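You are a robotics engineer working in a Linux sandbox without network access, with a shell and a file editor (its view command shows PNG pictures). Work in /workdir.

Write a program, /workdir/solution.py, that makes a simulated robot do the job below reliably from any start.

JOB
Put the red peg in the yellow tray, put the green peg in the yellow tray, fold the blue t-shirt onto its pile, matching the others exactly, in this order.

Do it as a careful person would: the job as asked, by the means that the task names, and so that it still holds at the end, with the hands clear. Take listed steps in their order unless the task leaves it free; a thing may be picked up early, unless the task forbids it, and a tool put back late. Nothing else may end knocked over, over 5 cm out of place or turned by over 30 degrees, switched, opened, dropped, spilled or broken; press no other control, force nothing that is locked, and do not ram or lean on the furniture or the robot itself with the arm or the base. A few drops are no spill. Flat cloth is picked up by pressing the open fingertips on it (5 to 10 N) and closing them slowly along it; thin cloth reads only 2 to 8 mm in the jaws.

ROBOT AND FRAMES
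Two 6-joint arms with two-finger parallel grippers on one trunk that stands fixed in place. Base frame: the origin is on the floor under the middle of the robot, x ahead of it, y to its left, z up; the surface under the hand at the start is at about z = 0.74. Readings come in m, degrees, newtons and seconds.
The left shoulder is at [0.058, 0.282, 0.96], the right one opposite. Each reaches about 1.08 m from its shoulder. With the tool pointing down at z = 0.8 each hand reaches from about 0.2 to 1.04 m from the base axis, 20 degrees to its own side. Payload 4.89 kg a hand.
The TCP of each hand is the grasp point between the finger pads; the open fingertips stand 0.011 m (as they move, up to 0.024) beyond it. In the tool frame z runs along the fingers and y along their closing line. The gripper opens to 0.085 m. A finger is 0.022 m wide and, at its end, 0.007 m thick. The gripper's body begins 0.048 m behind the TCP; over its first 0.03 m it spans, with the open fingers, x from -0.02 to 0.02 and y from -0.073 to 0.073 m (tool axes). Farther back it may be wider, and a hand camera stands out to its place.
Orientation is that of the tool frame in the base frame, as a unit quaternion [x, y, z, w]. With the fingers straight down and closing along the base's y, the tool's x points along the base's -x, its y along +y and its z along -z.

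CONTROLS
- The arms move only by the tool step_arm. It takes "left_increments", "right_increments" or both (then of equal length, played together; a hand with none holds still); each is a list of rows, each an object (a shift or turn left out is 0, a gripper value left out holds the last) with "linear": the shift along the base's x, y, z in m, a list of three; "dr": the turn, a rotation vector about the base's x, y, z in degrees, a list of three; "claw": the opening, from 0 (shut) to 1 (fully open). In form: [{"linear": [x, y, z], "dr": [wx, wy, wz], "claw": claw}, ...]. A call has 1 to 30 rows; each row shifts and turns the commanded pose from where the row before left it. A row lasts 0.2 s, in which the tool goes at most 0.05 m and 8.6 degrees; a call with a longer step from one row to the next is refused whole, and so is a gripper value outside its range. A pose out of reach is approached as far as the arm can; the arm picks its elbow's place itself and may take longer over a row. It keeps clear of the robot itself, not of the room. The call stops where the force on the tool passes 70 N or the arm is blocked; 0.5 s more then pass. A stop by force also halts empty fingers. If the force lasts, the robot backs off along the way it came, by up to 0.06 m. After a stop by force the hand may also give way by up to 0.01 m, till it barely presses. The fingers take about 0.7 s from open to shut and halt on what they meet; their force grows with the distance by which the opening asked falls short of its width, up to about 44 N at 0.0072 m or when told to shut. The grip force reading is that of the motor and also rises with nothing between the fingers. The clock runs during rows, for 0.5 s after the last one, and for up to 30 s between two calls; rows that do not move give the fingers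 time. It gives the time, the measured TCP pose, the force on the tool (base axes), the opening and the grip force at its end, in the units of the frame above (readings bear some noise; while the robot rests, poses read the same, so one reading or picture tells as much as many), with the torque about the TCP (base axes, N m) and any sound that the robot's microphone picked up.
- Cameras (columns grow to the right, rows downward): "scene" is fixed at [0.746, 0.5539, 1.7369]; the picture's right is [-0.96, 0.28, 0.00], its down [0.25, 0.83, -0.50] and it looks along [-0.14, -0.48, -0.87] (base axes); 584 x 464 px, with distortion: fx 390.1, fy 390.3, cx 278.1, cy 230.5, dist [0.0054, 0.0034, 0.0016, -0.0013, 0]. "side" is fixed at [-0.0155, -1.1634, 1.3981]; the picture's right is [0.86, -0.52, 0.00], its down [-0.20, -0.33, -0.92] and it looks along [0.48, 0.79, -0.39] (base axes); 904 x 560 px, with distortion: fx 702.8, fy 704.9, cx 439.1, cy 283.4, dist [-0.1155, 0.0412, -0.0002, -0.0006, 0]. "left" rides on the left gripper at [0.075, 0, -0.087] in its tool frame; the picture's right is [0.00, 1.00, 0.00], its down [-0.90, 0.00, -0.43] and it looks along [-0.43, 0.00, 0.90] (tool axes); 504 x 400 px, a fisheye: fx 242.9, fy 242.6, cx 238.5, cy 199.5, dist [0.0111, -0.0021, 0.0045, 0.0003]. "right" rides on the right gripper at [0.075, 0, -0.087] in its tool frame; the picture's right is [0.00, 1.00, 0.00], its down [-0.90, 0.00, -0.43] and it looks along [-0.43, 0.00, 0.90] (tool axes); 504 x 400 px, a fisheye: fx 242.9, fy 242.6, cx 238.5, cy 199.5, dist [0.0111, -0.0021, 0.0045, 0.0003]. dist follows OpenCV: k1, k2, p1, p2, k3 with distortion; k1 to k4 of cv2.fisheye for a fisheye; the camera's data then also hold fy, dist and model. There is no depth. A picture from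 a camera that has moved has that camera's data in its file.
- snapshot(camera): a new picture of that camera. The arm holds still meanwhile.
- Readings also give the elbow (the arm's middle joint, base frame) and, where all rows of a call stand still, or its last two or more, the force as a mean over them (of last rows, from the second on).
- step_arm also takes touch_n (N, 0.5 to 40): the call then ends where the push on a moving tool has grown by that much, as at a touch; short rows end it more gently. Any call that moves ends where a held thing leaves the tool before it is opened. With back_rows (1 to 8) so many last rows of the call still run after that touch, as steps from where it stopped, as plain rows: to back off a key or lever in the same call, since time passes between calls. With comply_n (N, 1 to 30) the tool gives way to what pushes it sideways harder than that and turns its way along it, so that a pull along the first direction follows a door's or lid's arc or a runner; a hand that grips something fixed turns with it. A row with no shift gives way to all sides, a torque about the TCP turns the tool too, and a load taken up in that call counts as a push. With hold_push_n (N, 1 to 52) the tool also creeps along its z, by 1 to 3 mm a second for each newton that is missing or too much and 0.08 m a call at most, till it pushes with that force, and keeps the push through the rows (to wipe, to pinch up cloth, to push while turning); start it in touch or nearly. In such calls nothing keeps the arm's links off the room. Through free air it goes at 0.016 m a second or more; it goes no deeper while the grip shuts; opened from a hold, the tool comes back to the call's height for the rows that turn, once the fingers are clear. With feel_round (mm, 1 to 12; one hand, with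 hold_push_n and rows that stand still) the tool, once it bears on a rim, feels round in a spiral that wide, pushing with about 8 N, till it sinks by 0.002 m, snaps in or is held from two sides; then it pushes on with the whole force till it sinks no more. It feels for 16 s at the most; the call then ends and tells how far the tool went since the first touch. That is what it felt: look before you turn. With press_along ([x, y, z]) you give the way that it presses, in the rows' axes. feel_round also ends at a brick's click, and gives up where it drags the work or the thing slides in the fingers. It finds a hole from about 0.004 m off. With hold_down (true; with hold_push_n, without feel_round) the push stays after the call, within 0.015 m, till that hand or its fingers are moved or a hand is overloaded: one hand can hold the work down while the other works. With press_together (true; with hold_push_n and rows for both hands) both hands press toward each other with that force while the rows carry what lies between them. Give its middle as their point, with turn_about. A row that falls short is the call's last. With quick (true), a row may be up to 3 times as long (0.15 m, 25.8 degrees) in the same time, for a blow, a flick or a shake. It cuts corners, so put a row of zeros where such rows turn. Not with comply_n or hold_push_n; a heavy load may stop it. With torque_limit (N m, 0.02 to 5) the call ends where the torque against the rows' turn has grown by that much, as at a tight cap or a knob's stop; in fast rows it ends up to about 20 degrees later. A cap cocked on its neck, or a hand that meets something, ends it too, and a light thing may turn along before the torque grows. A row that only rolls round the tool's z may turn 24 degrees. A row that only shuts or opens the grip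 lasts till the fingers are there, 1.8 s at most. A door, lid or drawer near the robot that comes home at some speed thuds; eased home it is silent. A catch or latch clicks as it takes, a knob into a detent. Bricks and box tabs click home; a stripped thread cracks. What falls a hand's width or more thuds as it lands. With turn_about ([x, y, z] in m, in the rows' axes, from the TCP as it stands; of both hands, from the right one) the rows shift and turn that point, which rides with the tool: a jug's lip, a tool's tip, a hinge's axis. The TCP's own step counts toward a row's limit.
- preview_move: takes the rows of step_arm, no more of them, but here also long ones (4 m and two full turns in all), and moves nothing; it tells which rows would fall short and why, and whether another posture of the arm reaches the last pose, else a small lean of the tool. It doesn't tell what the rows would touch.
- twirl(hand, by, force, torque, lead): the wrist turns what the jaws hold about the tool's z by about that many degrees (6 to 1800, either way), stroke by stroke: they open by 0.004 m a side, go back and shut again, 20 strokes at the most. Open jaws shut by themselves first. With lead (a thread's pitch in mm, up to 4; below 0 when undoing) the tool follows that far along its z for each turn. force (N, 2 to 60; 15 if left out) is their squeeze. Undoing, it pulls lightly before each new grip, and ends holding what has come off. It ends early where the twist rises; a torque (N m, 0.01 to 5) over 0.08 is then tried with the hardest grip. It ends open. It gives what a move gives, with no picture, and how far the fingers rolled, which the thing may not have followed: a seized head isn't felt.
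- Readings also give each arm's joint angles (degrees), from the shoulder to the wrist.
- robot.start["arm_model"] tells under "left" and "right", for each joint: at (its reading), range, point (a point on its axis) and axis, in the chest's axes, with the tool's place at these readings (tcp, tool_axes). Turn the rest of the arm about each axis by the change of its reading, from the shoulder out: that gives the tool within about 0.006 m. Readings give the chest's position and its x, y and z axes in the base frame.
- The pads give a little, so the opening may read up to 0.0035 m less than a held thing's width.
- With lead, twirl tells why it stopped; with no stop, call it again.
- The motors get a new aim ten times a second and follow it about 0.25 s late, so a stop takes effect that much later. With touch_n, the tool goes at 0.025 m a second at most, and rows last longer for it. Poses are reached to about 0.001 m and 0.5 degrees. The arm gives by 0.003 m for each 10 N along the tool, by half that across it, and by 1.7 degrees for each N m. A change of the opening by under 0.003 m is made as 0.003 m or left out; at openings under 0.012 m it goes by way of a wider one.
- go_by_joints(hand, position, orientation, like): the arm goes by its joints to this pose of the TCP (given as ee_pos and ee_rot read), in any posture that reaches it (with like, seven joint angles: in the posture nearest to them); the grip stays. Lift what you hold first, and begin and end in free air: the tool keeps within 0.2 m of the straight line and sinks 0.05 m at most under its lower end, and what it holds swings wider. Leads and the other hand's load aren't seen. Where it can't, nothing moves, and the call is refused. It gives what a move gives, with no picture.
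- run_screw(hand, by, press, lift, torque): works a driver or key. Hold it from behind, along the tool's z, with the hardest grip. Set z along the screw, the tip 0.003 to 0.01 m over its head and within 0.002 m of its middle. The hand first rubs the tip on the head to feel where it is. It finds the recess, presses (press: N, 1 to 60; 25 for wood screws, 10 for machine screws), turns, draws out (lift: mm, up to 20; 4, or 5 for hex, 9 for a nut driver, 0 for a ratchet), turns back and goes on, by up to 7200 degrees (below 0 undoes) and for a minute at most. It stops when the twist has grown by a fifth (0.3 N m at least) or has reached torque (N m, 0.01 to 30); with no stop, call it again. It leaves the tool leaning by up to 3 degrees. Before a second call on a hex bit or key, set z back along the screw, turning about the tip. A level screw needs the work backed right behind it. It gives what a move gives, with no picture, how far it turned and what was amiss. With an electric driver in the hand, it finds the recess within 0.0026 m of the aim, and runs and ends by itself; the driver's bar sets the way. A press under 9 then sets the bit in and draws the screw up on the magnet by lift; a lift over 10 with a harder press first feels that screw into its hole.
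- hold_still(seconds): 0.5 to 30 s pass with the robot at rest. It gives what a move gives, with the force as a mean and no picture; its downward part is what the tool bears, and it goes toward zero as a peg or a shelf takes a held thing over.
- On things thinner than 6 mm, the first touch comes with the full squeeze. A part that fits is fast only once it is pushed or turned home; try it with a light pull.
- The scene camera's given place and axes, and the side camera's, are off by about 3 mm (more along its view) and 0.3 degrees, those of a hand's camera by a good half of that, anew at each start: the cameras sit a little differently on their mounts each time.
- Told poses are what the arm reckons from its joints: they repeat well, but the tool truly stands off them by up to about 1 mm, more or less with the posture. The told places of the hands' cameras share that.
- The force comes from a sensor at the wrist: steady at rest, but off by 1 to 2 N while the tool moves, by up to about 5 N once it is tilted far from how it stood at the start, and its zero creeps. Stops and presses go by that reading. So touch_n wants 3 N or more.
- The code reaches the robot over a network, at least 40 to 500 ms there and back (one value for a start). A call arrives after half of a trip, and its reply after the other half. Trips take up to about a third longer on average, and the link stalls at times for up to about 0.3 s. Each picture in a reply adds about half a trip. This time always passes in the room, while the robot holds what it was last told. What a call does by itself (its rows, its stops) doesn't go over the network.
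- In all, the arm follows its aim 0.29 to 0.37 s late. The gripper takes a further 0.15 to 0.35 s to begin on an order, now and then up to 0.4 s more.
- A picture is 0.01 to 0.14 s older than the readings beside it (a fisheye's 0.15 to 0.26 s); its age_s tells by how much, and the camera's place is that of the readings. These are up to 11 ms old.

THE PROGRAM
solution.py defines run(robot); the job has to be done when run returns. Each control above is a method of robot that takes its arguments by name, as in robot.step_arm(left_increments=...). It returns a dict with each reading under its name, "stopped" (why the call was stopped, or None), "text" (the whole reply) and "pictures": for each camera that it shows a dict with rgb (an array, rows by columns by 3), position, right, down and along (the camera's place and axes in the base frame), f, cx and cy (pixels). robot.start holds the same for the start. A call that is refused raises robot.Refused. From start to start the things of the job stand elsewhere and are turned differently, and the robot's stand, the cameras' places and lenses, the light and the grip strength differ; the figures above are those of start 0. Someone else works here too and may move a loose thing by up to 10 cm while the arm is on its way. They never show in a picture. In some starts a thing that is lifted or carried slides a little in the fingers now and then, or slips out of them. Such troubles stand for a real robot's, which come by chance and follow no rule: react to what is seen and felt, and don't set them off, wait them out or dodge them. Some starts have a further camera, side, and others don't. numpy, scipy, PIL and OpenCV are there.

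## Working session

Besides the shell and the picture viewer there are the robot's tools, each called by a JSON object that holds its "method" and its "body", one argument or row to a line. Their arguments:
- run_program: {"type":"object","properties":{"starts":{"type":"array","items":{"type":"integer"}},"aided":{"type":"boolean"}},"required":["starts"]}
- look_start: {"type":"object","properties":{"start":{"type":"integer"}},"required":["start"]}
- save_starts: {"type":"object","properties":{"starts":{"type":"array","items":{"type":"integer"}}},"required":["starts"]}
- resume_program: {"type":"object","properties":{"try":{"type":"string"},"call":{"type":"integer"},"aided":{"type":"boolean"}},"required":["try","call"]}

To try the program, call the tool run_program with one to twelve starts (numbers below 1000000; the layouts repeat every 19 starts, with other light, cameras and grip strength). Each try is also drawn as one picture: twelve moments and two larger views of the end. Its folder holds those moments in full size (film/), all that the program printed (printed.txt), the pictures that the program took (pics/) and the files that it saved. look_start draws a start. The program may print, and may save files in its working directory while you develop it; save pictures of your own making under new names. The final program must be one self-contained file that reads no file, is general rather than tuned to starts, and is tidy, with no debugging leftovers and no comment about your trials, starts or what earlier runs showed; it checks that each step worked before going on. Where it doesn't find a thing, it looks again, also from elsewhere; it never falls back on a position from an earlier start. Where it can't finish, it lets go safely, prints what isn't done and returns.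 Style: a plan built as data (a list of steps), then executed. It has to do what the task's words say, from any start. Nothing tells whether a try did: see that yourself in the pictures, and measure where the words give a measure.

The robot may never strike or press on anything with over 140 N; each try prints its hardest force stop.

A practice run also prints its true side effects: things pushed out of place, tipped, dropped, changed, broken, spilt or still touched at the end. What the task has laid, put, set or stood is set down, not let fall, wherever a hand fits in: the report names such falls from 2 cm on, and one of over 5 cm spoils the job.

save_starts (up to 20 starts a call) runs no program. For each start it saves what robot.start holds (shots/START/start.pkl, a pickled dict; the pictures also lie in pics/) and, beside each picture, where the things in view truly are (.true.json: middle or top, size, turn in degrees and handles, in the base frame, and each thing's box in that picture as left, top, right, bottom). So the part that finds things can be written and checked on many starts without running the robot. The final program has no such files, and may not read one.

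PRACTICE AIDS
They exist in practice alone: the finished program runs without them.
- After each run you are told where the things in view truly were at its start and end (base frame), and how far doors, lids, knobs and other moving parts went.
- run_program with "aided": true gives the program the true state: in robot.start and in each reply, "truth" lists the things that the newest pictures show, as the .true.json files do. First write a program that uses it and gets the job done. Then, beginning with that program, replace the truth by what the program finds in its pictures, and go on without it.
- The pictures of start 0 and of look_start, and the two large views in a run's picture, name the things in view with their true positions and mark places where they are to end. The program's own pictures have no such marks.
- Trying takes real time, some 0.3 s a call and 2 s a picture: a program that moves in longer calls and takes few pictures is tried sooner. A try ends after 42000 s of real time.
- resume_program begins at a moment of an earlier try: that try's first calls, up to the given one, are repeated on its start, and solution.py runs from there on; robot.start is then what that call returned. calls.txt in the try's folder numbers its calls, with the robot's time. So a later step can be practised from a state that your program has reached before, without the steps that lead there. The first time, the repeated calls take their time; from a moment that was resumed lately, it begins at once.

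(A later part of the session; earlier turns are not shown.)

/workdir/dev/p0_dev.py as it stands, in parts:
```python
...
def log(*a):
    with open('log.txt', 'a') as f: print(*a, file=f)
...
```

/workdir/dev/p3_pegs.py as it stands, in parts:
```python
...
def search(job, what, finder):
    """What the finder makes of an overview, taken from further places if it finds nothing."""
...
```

View /tmp/a.png

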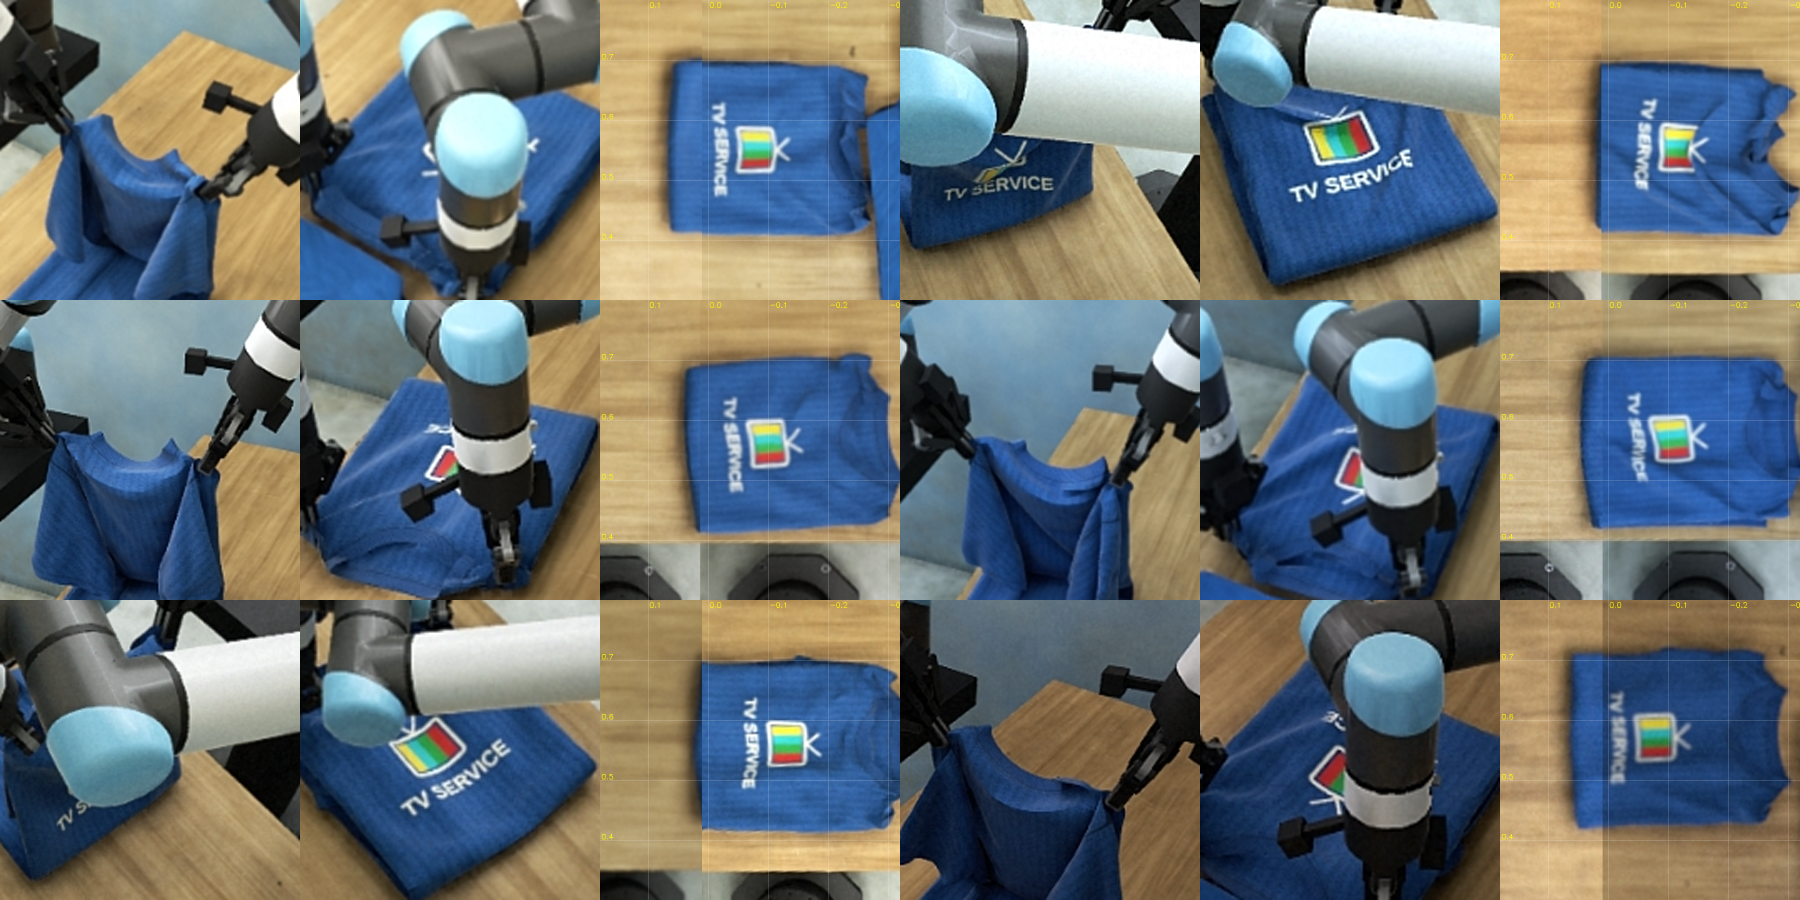

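```bash
cd /workdir; python3 - <<'EOF'
import glob,re,numpy as np
for f in sorted(glob.glob('runs/0*_start*/log.txt')):
    out=[]; heap=None
    for l in open(f):
        m=re.match(r'\s+peg (\w+) Box\(\[(.*?)\].*-> (Box\(\[(.*?)\]|None)',l)
        if m:
            if m[4] is None: out.append(f'{m[1]} None')
            else:
                d=np.linalg.norm(np.array(eval(m[2]))-eval(m[4]))
                if d>.015: out.append(f'{m[1]} {d:.3f}')
        m=re.match(r'\s+(tray|pile) Box\(\[(.*?)\].*-> \[?\(?(Box\(\[(.*?)\]|None)',l)
        if m and m[4]:
            d=np.linalg.norm(np.array(eval(m[2]))-eval(m[4]))
            if d>.025: out.append(f'{m[1]} {d:.3f}')
        if 'left the tool' in l: out.append('SLIP@'+re.search(r'\[(.*?)\]',l)[1].split('<')[-1]+'#'+l.split()[0])
    if out: print(f.split('/')[1],out)
EOF
ls runs | sed 's/_start/ /' | awk '{a[$1]=a[$1]" "$2} END{for(k in a) print k":"a[k]}' | sort
```

```text
008_start14 ['SLIP@put_peg_in_tray#71']
010_start12 ['SLIP@put_peg_in_tray#29', 'SLIP@put_peg_in_tray#40']
012_start1 ['SLIP@lay_on_pile#126']
012_start13 ['SLIP@pass_peg_on#31', 'SLIP@put_peg_in_tray#42', 'SLIP@lay_on_pile#126']
012_start14 ['SLIP@put_peg_in_tray#73']
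013_start10 ['SLIP@pass_peg_on#12']
013_start2 ['SLIP@spread_shirt#65']
015_start16 ['SLIP@lay_peg_in_tray#15', 'SLIP@put_peg_in_tray#44']
020_start21 ['SLIP@put_peg_in_tray#13']
002: 0
003: 1 14 17 18 2 3 4 5 6 7 8 9
004: 0 12 14 4 7 9
005: 0 12 14 4 7 9
006: 1
007: 2
008: 0 1 14 4 6 7
009: 0 1 14 4 6 7
010: 0 1 12 3 4 7
011: 0 1 13 14 4 5
012: 0 1 13 14 4 5
013: 10 11 14 2 8 9
014: 14
015: 0 1 10 16 17 4
016: 0 1 16 17 4 9
017: 0 1 16 17 4 9
018: 0 10 12 14 17 9
019: 0 10 13 14 5 9
020: 20 21 23 25 32 37
021: 0 10 13 14 5 9
```

```bash
cd /workdir; python3 - <<'EOF'
import glob,re,numpy as np
for f in sorted(glob.glob('runs/0*_start*/log.txt')):
    L=open(f).read().splitlines()
    pegs=[l for l in L if re.match(r'\s+peg ',l)]
    necks=[]
    for l in L:
        if 'take_cloth' in l: break
        m=re.match(r'\s+T (\[\[.*?\]\]) (\[.*?\])',l)
        if m: necks.append(eval(m[2]))
    d=np.linalg.norm(np.array(necks[-1])-necks[0]) if necks else -1
    if pegs: print(f.split('/')[1],''.join(l.split()[1][0] for l in pegs),round(d,3), end=' | ')
EOF
echo; grep -h "   peg \|   tray\|spot" runs/020_start20/log.txt runs/020_start23/log.txt | cut -c1-200
```

```text
008_start0 rrgg 0.0 | 008_start1 rrgg 0.0 | 008_start14 rrggg 0.0 | 008_start4 rrgg 0.0 | 008_start6 rrrrg 0.07 | 008_start7 rgg 0.0 | 009_start0 rrgg 0.083 | 009_start1 rrgg 0.475 | 009_start14 rrgg 0.319 | 009_start4 rrgg 0.42 | 009_start6 rrrrg 0.351 | 009_start7 rgg 0.383 | 010_start0 rrgg 0.482 | 010_start1 rrgg 0.591 | 010_start12 rggg 0.627 | 010_start3 rrgg 0.432 | 010_start4 rrgg 0.6 | 010_start7 rgg 0.496 | 011_start0 rrgg 0.325 | 011_start1 rrgg 0.341 | 011_start13 rgg 0.228 | 011_start14 rrgg 0.249 | 011_start4 rrgg 0.306 | 011_start5 rgg 0.292 | 012_start0 rrggg 0.432 | 012_start1 rrgg 0.203 | 012_start13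 rggg 0.161 | 012_start14 rrggg 0.518 | 012_start4 rrgg 0.219 | 012_start5 rgg 0.418 | 013_start10 rrrg 0.374 | 013_start11 rgg 0.449 | 013_start14 rrgg 0.373 | 013_start2 rgg 0.527 | 013_start8 rrgg 0.385 | 013_start9 rrg 0.445 | 015_start0 rrggg 0.447 | 015_start1 rrgg 0.402 | 015_start10 rrg 0.38 | 015_start16 rggg 0.596 | 015_start17 rgg 0.087 | 015_start4 rrggggggggg 0.421 | 017_start0 rrgg 0.457 | 017_start1 rrgg 0.436 | 017_start16 rgg 0.409 | 017_start17 rgg 0.418 | 017_start4 rrgg 0.47 | 017_start9 rrg 0.458 | 018_start0 rrgg 0.0 | 018_start10 rrg 0.0 | 018_start12 rgg 0.0 | 018_start14 rrgg 0.0 | 018_start17 rggg 0.0 | 018_start9 rrg 0.0 | 020_start20 rrrgg -1 | 020_start21 rgg -1 | 020_start23 rrgg -1 | 020_start25 rrrg -1 | 020_start32 rgg -1 | 020_start37 rggg -1 | 
   peg red Box([0.6364, 0.4791], -43.8, [0.0708, 0.0249]) -> Box([0.6347, 0.4814], -44.9, [0.0764, 0.0233])
   peg red Box([0.725, 0.4652], -42.9, [0.0712, 0.0267]) -> Box([0.7241, 0.4683], -45.3, [0.0764, 0.0234])
   spot [ 0.70999991 -0.2       ] 18.698985197430954
   peg red Box([0.7085, -0.2003], 19.2, [0.0663, 0.0176]) -> Box([0.7067, -0.1998], 21.2, [0.0757, 0.0216])
   tray Box([0.7275, -0.3925], -90.0, [0.125, 0.115]) -> [(Box([0.7295, -0.3895], -90.0, [0.13, 0.108]), np.float64(1.0))]
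   peg green Box([0.4148, 0.5882], -78.8, [0.0682, 0.0206]) -> Box([0.4133, 0.5922], -78.0, [0.0754, 0.0221])
   spot [0.85999991 0.05      ] 30.434238550100243
   peg green Box([0.8649, 0.0442], 29.4, [0.068, 0.0233]) -> Box([0.8587, 0.05], 31.4, [0.0761, 0.0219])
   tray Box([0.7275, -0.3913], -90.0, [0.1275, 0.115]) -> [(Box([0.7295, -0.3892], -90.0, [0.128, 0.108]), np.float64(1.0))]
   peg red Box([0.7174, 0.4343], -84.7, [0.0733, 0.0263]) -> Box([0.7183, 0.4375], -86.3, [0.0749, 0.0221])
   spot [0.87999977 0.075     ] 31.117646225561945
   peg red Box([0.8763, 0.0727], 32.5, [0.074, 0.0265]) -> Box([0.8781, 0.0766], 34.0, [0.0785, 0.023])
   tray Box([0.8737, -0.49], -90.0, [0.13, 0.1225]) -> [(Box([0.8797, -0.489], -90.0, [0.134, 0.112]), np.float64(1.0))]
   peg green Box([0.9056, 0.3001], 57.9, [0.0697, 0.0241]) -> Box([0.9081, 0.302], 59.0, [0.0761, 0.022])
   spot [0.87999977 0.075     ] 31.117646225561945
   peg green Box([0.8764, 0.0713], 31.6, [0.0699, 0.0244]) -> Box([0.8775, 0.0741], 32.5, [0.0772, 0.022])
   tray Box([0.8725, -0.49], -90.0, [0.13, 0.12]) -> [(Box([0.8785, -0.49], -90.0, [0.132, 0.112]), np.float64(1.0))]
```

```bash
cd /workdir; grep -h "   pile \|   push\|   slide\|on pile" runs/018_start*/log.txt runs/020_start*/log.txt | cut -c1-220; grep -h "   flat\|   one side\|   strip\|   bundle\|neck by" runs/020_start*/log.txt runs/012_start14/log.txt runs/015_start10/log.txt | cut -c1-330
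```

```text
   slide 0.0
   push 0.0
   pile Box([0.5095, -0.4473], 1.1, [0.3538, 0.2804]) -> None
   on pile Box([0.5095, -0.4473], 1.1, [0.3538, 0.2804]) [-0.176 -0.148] [0.197 0.163] neck [0.172 0.015]
   slide 0.0
   push 0.0
   pile Box([0.5647, -0.4281], 2.0, [0.3513, 0.2781]) -> None
   on pile Box([0.5647, -0.4281], 2.0, [0.3513, 0.2781]) [-0.196 -0.163] [0.191 0.153] neck [ 0.178 -0.025]
   slide 0.0
   push 0.0
   pile Box([0.5037, -0.4513], 0.0, [0.3525, 0.2775]) -> None
   on pile Box([0.5037, -0.4513], 0.0, [0.3525, 0.2775]) [-0.179 -0.154] [0.192 0.165] neck [ 0.164 -0.013]
   slide 0.06
   push 0.08
   pile Box([0.6578, -0.501], 1.1, [0.352, 0.2783]) -> Box([0.6544, -0.502], 3.9, [0.3511, 0.2782])
   on pile Box([0.6544, -0.502], 3.9, [0.3511, 0.2782]) [-0.185 -0.141] [0.178 0.159] neck [0.162 0.005]
   on pile Box([0.6544, -0.581], 3.9, [0.3511, 0.2782]) [-0.184 -0.139] [0.178 0.159] neck [0.163 0.006]
   slide 0.0
   push 0.0
   pile Box([0.5122, -0.4456], 2.1, [0.3511, 0.2787]) -> None
   on pile Box([0.5122, -0.4456], 2.1, [0.3511, 0.2787]) [-0.18 -0.14] [0.181 0.151] neck [0.168 0.005]
   slide 0.0
   push 0.0
   pile Box([0.554, -0.5237], 3.2, [0.3508, 0.2764]) -> Box([0.5546, -0.5237], 3.3, [0.3518, 0.2778])
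   on pile Box([0.5546, -0.5237], 3.3, [0.3518, 0.2778]) [-0.182 -0.15 ] [0.183 0.154] neck [ 0.163 -0.001]
   slide 0.0
   push 0.0
   pile Box([0.4656, -0.4132], 3.3, [0.3523, 0.2795]) -> None
   on pile Box([0.4656, -0.4132], 3.3, [0.3523, 0.2795]) [-0.185 -0.143] [0.178 0.149] neck [ 0.163 -0.005]
   slide 0.0
   push 0.0
   pile Box([0.5492, -0.5808], 3.1, [0.3547, 0.2802]) -> Box([0.5497, -0.5811], 3.1, [0.3555, 0.2808])
   on pile Box([0.5497, -0.5811], 3.1, [0.3555, 0.2808]) [-0.189 -0.146] [0.17  0.143] neck [0.159 0.001]
   slide 0.0
   push 0.0
   pile Box([0.6006, -0.5255], -1.1, [0.3513, 0.2758]) -> Box([0.601, -0.5258], -1.0, [0.3498, 0.2764])
   on pile Box([0.601, -0.5258], -1.0, [0.3498, 0.2764]) [-0.184 -0.135] [0.18  0.146] neck [0.161 0.004]
   slide 0.0
   push 0.0
   pile Box([0.6057, -0.4754], -1.3, [0.3517, 0.28]) -> None
   on pile Box([0.6057, -0.4754], -1.3, [0.3517, 0.28]) [-0.178 -0.158] [0.176 0.141] neck [ 0.163 -0.006]
   slide 0.0
   push 0.02
   pile Box([0.5642, -0.57], 1.1, [0.3495, 0.2765]) -> Box([0.5633, -0.565], 2.5, [0.3524, 0.2765])
   on pile Box([0.5633, -0.565], 2.5, [0.3524, 0.2765]) [-0.185 -0.147] [0.174 0.14 ] neck [ 0.166 -0.004]
   on pile Box([0.5633, -0.59], 2.5, [0.3524, 0.2765]) [-0.188 -0.144] [0.169 0.143] neck [ 0.164 -0.002]
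   slide 0.02
   push 0.0
   pile Box([0.4549, -0.4713], 2.7, [0.3519, 0.2753]) -> Box([0.4547, -0.471], 3.1, [0.3525, 0.2754])
   on pile Box([0.4547, -0.471], 3.1, [0.3525, 0.2754]) [-0.175 -0.153] [0.18  0.145] neck [ 0.167 -0.007]
   flat [0.575 0.419] 87.4 0.94 side 85.9 [-0.649 -0.23 ] 0.308
   one side [0.541 0.442] 88.4 0.93 fold 90.0 [-0.004 -0.136] sleeve [-0.167 -0.176] corner [-0.63 -0.07] 0.262 edge [0.001, 0.001, 0.001, 0.001, 0.001]
   strip [0.562 0.437] 87.8 0.95 [89.6, 89.4] [-0.    -0.003] widths [[-0.129, 0.135], [-0.135, 0.134], [-0.134, 0.135], [-0.135, 0.136], [-0.131, 0.135]]
   bundle [0.558 0.067] -91.9 hem [0.284 0.006] lengths [[0.002, 0.326], [0.001, 0.313], [-0.002, 0.32], [0.001, 0.328], [0.005, 0.332]] widths [[-0.14, 0.139], [-0.139, 0.141], [-0.138, 0.136]]
   neck by print [ 0.348 -0.008]
   flat [0.562 0.387] 89.6 0.94 side 87.8 [-0.657 -0.227] 0.304
   one side [0.547 0.398] 90.3 0.95 fold 89.7 [ 0.002 -0.136] sleeve [-0.156 -0.177] corner [-0.624 -0.076] 0.266 edge [0.006, 0.001, 0.0, 0.004, 0.003]
   strip [0.573 0.39 ] 89.4 0.95 [89.4, 88.5] [ 0.    -0.007] widths [[-0.126, 0.133], [-0.128, 0.128], [-0.131, 0.128], [-0.131, 0.135], [-0.127, 0.13]]
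   bundle [0.558 0.019] -92.4 hem [0.281 0.007] lengths [[0.001, 0.274], [-0.002, 0.308], [-0.002, 0.283], [0.001, 0.336], [0.004, 0.315]] widths [[-0.138, 0.134], [-0.135, 0.137], [-0.133, 0.133]]
   neck by print [ 0.336 -0.002]
   flat [0.593 0.396] 88.6 0.95 side 89.7 [-0.646 -0.244] 0.297
   one side [0.524 0.411] 91.8 0.94 fold 92.6 [-0.002 -0.142] sleeve [-0.172 -0.179] corner [-0.631 -0.088] 0.268 edge [0.0, 0.0, 0.001, -0.002, 0.002]
   strip [0.529 0.404] 93.3 0.93 [92.3, 95.4] [-0.    -0.005] widths [[-0.137, 0.137], [-0.137, 0.138], [-0.134, 0.133], [-0.129, 0.128], [-0.121, 0.126]]
   bundle [0.549 0.035] -86.2 hem [0.286 0.   ] lengths [[0.005, 0.312], [-0.001, 0.334], [-0.003, 0.334], [0.002, 0.351], [0.004, 0.326]] widths [[-0.135, 0.135], [-0.138, 0.14], [-0.137, 0.13]]
   neck by print [ 0.337 -0.003]
   flat [0.581 0.365] 81.1 0.94 side 81.6 [-0.655 -0.25 ] 0.278
   one side [0.552 0.403] 90.7 0.95 fold 90.5 [ 0.001 -0.146] sleeve [-0.161 -0.183] corner [-0.627 -0.079] 0.269 edge [0.0, 0.001, 0.0, 0.001, 0.0]
   strip [0.577 0.4  ] 90.4 0.93 [91.3, 89.6] [-0.    -0.018] widths [[-0.134, 0.128], [-0.13, 0.131], [-0.132, 0.132], [-0.135, 0.136], [-0.134, 0.136]]
   bundle [0.564 0.044] -90.0 hem [0.303 0.001] lengths [[0.003, 0.331], [-0.002, 0.357], [-0.005, 0.357], [0.003, 0.357], [0.012, 0.343]] widths [[-0.142, 0.137], [-0.137, 0.137], [-0.137, 0.137]]
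   neck by print [0.354 0.   ]
   flat [0.565 0.387] 87.9 0.94 side 87.0 [-0.654 -0.23 ] 0.305
   one side [0.547 0.393] 89.6 0.93 fold 90.0 [-0.001 -0.137] sleeve [-0.165 -0.177] corner [-0.638 -0.055] 0.261 edge [0.003, 0.001, 0.0, 0.003, 0.001]
   strip [0.567 0.389] 88.3 0.93 [90.0, 89.6] [-0.    -0.009] widths [[-0.13, 0.131], [-0.133, 0.133], [-0.136, 0.133], [-0.137, 0.137], [-0.135, 0.132]]
   bundle [0.555 0.019] -89.6 hem [ 0.285 -0.001] lengths [[0.007, 0.321], [0.001, 0.344], [-0.007, 0.337], [0.0, 0.347], [0.007, 0.319]] widths [[-0.133, 0.136], [-0.137, 0.137], [-0.138, 0.134]]
   neck by print [ 0.35  -0.002]
   flat [0.572 0.381] 87.6 0.94 side 85.2 [-0.657 -0.222] 0.301
   one side [0.55  0.398] 90.8 0.92 fold 90.0 [ 0.002 -0.135] sleeve [-0.156 -0.18 ] corner [-0.629 -0.071] 0.266 edge [0.003, 0.001, 0.001, 0.001, 0.001]
   strip [0.56  0.393] 90.5 0.94 [89.6, 92.5] [0.    0.002] widths [[-0.141, 0.143], [-0.139, 0.14], [-0.138, 0.138], [-0.133, 0.133], [-0.128, 0.129]]
   bundle [0.567 0.026] -89.1 hem [0.29  0.003] lengths [[0.002, 0.319], [-0.001, 0.353], [-0.004, 0.34], [0.002, 0.341], [0.009, 0.323]] widths [[-0.143, 0.139], [-0.14, 0.142], [-0.139, 0.133]]
   neck by print [ 0.342 -0.004]
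   bundle [0.565 0.062] -88.4 hem [0.291 0.   ] lengths [[0.002, 0.324], [0.001, 0.358], [-0.003, 0.343], [0.0, 0.357], [0.001, 0.325]] widths [[-0.142, 0.142], [-0.14, 0.142], [-0.14, 0.139]]
   neck by print [ 0.343 -0.004]
   flat [0.652 0.396] 91.2 0.88 side 82.9 [-0.676 -0.177] 0.289
   one side [0.603 0.413] 91.2 0.93 fold 88.7 [ 0.005 -0.113] sleeve [-0.243 -0.161] corner [-0.549 -0.145] 0.264
   strip [0.612 0.409] 89.7 0.92 [66.5, 88.6] [-0.027  0.126] widths [[-0.13, 0.212], [-0.241, 0.228], [-0.149, 0.196], [-0.133, 0.168], [-0.14, 0.138]]
   bundle [0.646 0.084] -81.6 width 0.388 upper 0.287 print [ 0.05  -0.088] lengths [[0.004, 0.152], [-0.004, 0.306], [0.001, 0.331], [0.001, 0.333], [-0.001, 0.335]]
   flat [0.558 0.379] 92.8 0.92 side 88.2 [-0.656 -0.208] 0.293
   one side [0.557 0.417] 92.7 0.91 fold 89.5 [ 0.006 -0.113] sleeve [-0.252 -0.156] corner [-0.529 -0.14 ] 0.258
   strip [0.567 0.414] 91.8 0.94 [75.1, 90.0] [-0.017  0.105] widths [[-0.13, 0.211], [-0.257, 0.216], [-0.163, 0.192], [-0.163, 0.175], [-0.163, 0.16]]
   bundle [0.615 0.108] -93.5 pile Box([0.5647, -0.4281], 2.0, [0.3512, 0.2783]) upper 0.293 lengths [[0.003, 0.317], [-0.001, 0.328], [-0.005, 0.34], [0.004, 0.347], [0.015, 0.354]] widths [[-0.17, 0.178], [-0.166, 0.196], [-0.168, 0.163]]
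```

```bash
cd /workdir; diff dev/p4_shirt_018.txt dev/p4_shirt.py; cat dev/stages.py | head -60
```

```text
5a6,7
> PINCH = 0.045  # the opening from which a ridge of cloth is raised
> NEARLY_SHUT = 0.015
30,33d31
< def gaps_from(opening):
<     return np.linspace(opening, 0.015, 4)
< 
< 
54c52
<     return first_reached(hand, ([pressing(point, yaw, gap, *tilt, 0.0) for gap in gaps_from(V["open"])] for tilt in tilts))
---
>     return first_reached(hand, ([pressing(point, yaw, gap, *tilt, 0.0) for gap in (PINCH, NEARLY_SHUT)] for tilt in tilts))
70c68,69
<     return first_reached(hand, ([aim(gap, lean) for gap in gaps_from(opening)] for lean in leans))
---
>     gaps = [*np.arange(opening, 0.028, -0.0125), NEARLY_SHUT]
>     return first_reached(hand, ([aim(gap, lean) for gap in gaps] for lean in leans))
83c82
<     closing = {}
---
>     longest = max(map(len, paths.values()))
85,88c84,87
<         sink = np.clip((V["press"] + free[hand] - arms.force(hand)[2]) / STIFFNESS, -0.002, 0.003)
<         closing[hand] = [aim._replace(pos=aim.pos - [0, 0, sink]) for aim in path]
<         if V["unload"]: closing[hand] += [Aim(claw=claw(0.012)), Aim(closing[hand][-1].pos + [0, 0, 0.0035])]  # dev
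<     arms.move({hand: path + [Aim(claw=0.0)] for hand, path in closing.items()}, 0.005)
---
>         sink = np.clip((PRESS + free[hand] - arms.force(hand)[2]) / STIFFNESS, -0.002, 0.003)
>         path = [aim._replace(pos=aim.pos - [0, 0, sink]) for aim in path[:1] * (longest - len(path)) + path]
>         paths[hand] = path[:-1] + [path[-1]._replace(claw=0.0)]
>     arms.move({hand: path + [Aim()] * 3 for hand, path in paths.items()}, 0.007)
90c89
<         weak = [hand for hand in paths if arms.squeeze(hand) < FIRM or arms.width(hand) < 0.002]
---
>         weak = {hand: path[-1].pos for hand, path in paths.items() if arms.squeeze(hand) < FIRM or not holds_cloth(job, hand)}
92,94c91,98
<             down = {hand: closing[hand][len(paths[hand]) - 1].pos for hand in weak}
<             arms.move({hand: [Aim(down[hand] + [0, 0, 0.008]), Aim(claw=claw(0.028)), Aim(down[hand]), Aim(), Aim(claw=0.0)]
<                        for hand in weak})
---
>             arms.move({hand: [Aim(pos + [0, 0, 0.008]), Aim(claw=claw(0.033)), Aim(pos - [0, 0, 0.0007]), Aim(),
>                               Aim(pos, claw=0.0)] + [Aim()] * 3 for hand, pos in weak.items()})
>     if not all(holds_cloth(job, hand) for hand in paths):
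>         raise Unfinished("the fingers did not get hold of the shirt")
> 
> 
> def holds_cloth(job, hand):
>     return 0.0015 < job.arms.width(hand) < 0.025
104,105d107
<     start = length(span())  # dev
<     arms.go("right", Aim(), Aim(), Aim())  # dev
108,110c110,111
<     arms.go("right", Aim(), Aim())  # dev
<     log("   taut", round(start, 3), "->", round(length(span()), 3), "of", round(most, 3))  # dev
<     return length(span()) - V["ease"]
---
>     log("   taut", round(length(span()), 3), "of", round(most, 3))  # dev
>     return length(span()) - 0.003
180,182c181,184
<     spacing = pull_taut(job, most)
<     peek(job, "side", "scene")  # dev
<     carry(job, station(start_x - 0.075, TABLE + drop - 0.07, 15),
---
>     if most > spacing:
>         spacing = pull_taut(job, most)
>     peek(job, "scene")  # dev
>     carry(job, *[station(start_x, TABLE + drop + 0.01, 15)] * 2, station(start_x - 0.075, TABLE + drop - 0.07, 15),
202c204
<                 "right": hold("right", at(lane.point(along + 0.01, V["open"] - 0.35), z), lane.heading, 20, lane.heading)}
---
>                 "right": hold("right", at(lane.point(along + 0.01, PINCH - 0.35), z), lane.heading, 20, lane.heading)}
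212,213c214,215
<     take_cloth(job, right=pinch("right", corner.point(0.025, -0.01 - V["open"] / 2), lane.heading))
<     hang_and_lay(job, dict.fromkeys(HANDS, lane.heading), neck_y(job) - 0.075, 0.53, 0.6, 0.56, max(job.table.near, 0.37), 0)
---
>     take_cloth(job, right=pinch("right", corner.point(0.025, -0.01 - PINCH / 2), lane.heading))
>     hang_and_lay(job, dict.fromkeys(HANDS, lane.heading), neck_y(job) - 0.075, 0.54, 0.6, 0.56, max(job.table.near, 0.37), 0)
227,228c229,230
<     hang_and_lay(job, dict.fromkeys(HANDS, yaw), neck_y(job) - 0.038, length(at_collar - at_hem) - 0.02, 0.625,
<                  HALF_WIDTH + HALF_SPAN + 0.02 - V["open"] / 2, max(job.table.near + 0.005, 0.405) + V["open"] / 2, V["lean3"])
---
>     hang_and_lay(job, dict.fromkeys(HANDS, yaw), neck_y(job) - 0.038, length(at_collar - at_hem) + 0.033, 0.0,
>                  HALF_WIDTH + HALF_SPAN + 0.02 - PINCH / 2, max(job.table.near + 0.005, 0.405) + PINCH / 2, 12)
238c240
<     sleeve = local[local[:, 1] < local[:, 1].min() + 0.04 + V["open"] / 2].mean(axis=0)
---
>     sleeve = local[local[:, 1] < local[:, 1].min() + 0.04 + PINCH / 2].mean(axis=0)
240c242
<     corner = fold.local(side.point(shirt.ends(side, 0.035)[0] + 0.025, 0.002 + V["open"] / 2))
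---
>     corner = fold.local(side.point(shirt.ends(side, 0.035)[0] + 0.025, 0.002 + PINCH / 2))
248c250
<             flap = -left - V["open"] / 2
---
>             flap = -left - PINCH / 2
250c252
<             aims[hand] = hold(hand, at(tip, TABLE + 0.02 + height * flap), fold.heading, share * V["lean4"], fold.heading - 90)
---
>             aims[hand] = hold(hand, at(tip, TABLE + 0.02 + height * flap), fold.heading, share * 15, fold.heading - 90)
271c273
<     alpha, opening = V["alpha"], V["open5"]
---
>     alpha, opening = 30, PINCH
284a287
>     job.hem_sides = shirt.ends(Frame(strip.point(hem + 0.03), strip.heading + 90))
289c292
<     def station(past, height, turn, ahead=0.0, back=0.0):
---
>     def station(past, height, turn, ahead=0.0):
295,296c298
<             tilt = lean * way(yaw + 90 - sign * 90) + back * way(strip.heading)
<             rot = tool(yaw, length(tilt), heading_of(tilt)) * Rotation.from_euler("x", -ahead * (hand == "right"), degrees=True)
---
>             rot = tool(yaw, lean, yaw + 90 - sign * 90) * Rotation.from_euler("x", -ahead * (hand == "right"), degrees=True)
302,308c304,309
<     peek(job, "side")  # dev
<     spacing = pull_taut(job, spacing + V["wider5"]) if V["taut5"] else spacing + V["wider5"]
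<     peek(job, "side")  # dev
<     end, tip = flap + V["over5"], V["tip5"]
<     carry(job, station(end - 0.2, 0.25, 110, 10), station(end - 0.095, 0.15, 135, 0, tip / 2),
<           station(end - 0.012 + V["back5"], 0.05, 165, 0, tip), station(end, 0.0, 180, 0, tip), step=0.035)
<     peek(job, "side", "scene")  # dev
---
>     peek(job, "scene")  # dev
>     spacing += 0.012
>     end = flap + 0.005
>     carry(job, *[station(0.04, flap - 0.04, 100, 20)] * 2, station(end - 0.2, 0.25, 110, 10), station(end - 0.095, 0.15, 135),
>           station(end - 0.012, 0.05, 165), station(end, 0.0, 180), step=0.035)
>     peek(job, "scene")  # dev
320c321,323
<     note(lambda: ("   neck by print", (bundle.local(print_on(Top(job.pictures, TABLE + 0.025), shirt.top.grown(shirt.mask, 0.02))) - PRINT).round(3)))  # dev
---
>     mark = print_on(Top(job.pictures, TABLE + 0.025), shirt.top.grown(shirt.mask, 0.02))
>     job.upper = UPPER_HALF if mark is None else (bundle.local(mark) - PRINT)[0] + 0.012
>     note(lambda: ("   neck by print", (bundle.local(mark) - PRINT).round(3)))  # dev
398,400c401
<     opening = V["open6"]
<     drop = (job.slid or bundle.local(job.strip.origin)[0]) - V["short6"]
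<     upper = max(shirt.ends(bundle, left)[1] for left in np.arange(-0.09, 0.09, 0.004)) + 0.004
---
>     drop = (job.slid or bundle.local(job.strip.origin)[0]) - 0.018
403,406c404,412
<     take_cloth(job, **{hand: scoop(hand, Frame(bundle.point(drop, sides[hand]), bundle.heading + sign * 90),
<                                    bundle.heading, opening, 0.008) for hand, sign in signs.items()})
<     peek(job, "side")  # dev
<     middle, spacing = (sides["left"] + sides["right"]) / 2, sides["left"] - sides["right"] - 2 * (opening - 0.013)
---
>     paths, grips = {}, {}
>     for (hand, sign), hem_side in zip(signs.items(), job.hem_sides):
>         overhang = sign * (sides[hand] - bundle.local(job.strip.point(0, hem_side))[1])
>         opening = np.clip(0.048 + overhang, 0.055, 0.075)
>         paths[hand] = scoop(hand, Frame(bundle.point(drop, sides[hand]), bundle.heading + sign * 90), bundle.heading, opening, 0.008)
>         grips[hand] = sides[hand] - sign * (opening - 0.013)
>         log("     ", hand, "overhang", round(overhang, 3), "opening", round(opening, 3))  # dev
>     take_cloth(job, **paths)
>     middle, spacing = (grips["left"] + grips["right"]) / 2, grips["left"] - grips["right"]
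419,421c425,426
<     if V["taut6"]: spacing = pull_taut(job, spacing + 0.025)
<     middle += V["left6"]
<     near = (NEAR_END + FAR_END - min(max(upper, 0.33), 0.375)) / 2
---
>     spacing += 0.01
>     near = (NEAR_END + FAR_END - np.clip(job.upper, 0.34, 0.385)) / 2
426c431
<     lean = V["lean6"]
---
>     lean = 35
428c433
<           station(pile, PILE_TOP, end - 0.025, 0.06, lean), station(pile, PILE_TOP, end, 0.024, lean, V["inward6"]), step=0.035)
---
>           station(pile, PILE_TOP, end - 0.025, 0.06, lean), station(pile, PILE_TOP, end, 0.024, lean, 20), step=0.035)
"""stages.py run starts... : top views after each shirt stage"""
import sys,glob,re,os; sys.path.insert(0,'/workdir/dev')
from geo import *; from sheet import sheet
def pics(d):
    out=[]
    for f in sorted(glob.glob(d+'/pics/*.png')):
        n,c=os.path.basename(f)[:-4].split('_'); out.append((int(n),c,f))
    return sorted(out)
def first_shirt_call(d):
    for l in open(d+'/log.txt'):
        m=re.match(r'(\d+) \[.*pinch',l)
        if m: return int(m.group(1))
def mosaic(fs,x,y,res,z=0.745):
    ps=[load(f) for f in fs]; ims=[ortho(p,z,x,y,res) for p in ps]
    if len(ps)==2:
        c=int((y[1]-(ps[0]['position'][1]+ps[1]['position'][1])/2)/res); ims[0][:,max(c,0):]=ims[1][:,max(c,0):]
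    return grid(ims[0],x,y,res)
if __name__=='__main__':
    for k in sys.argv[2:]:
        d=f'runs/{sys.argv[1]}_start{k}'; n0=first_shirt_call(d); print(k,[f'{n}{c[:2]}' for n,c,f in pics(d) if n>=n0])
```

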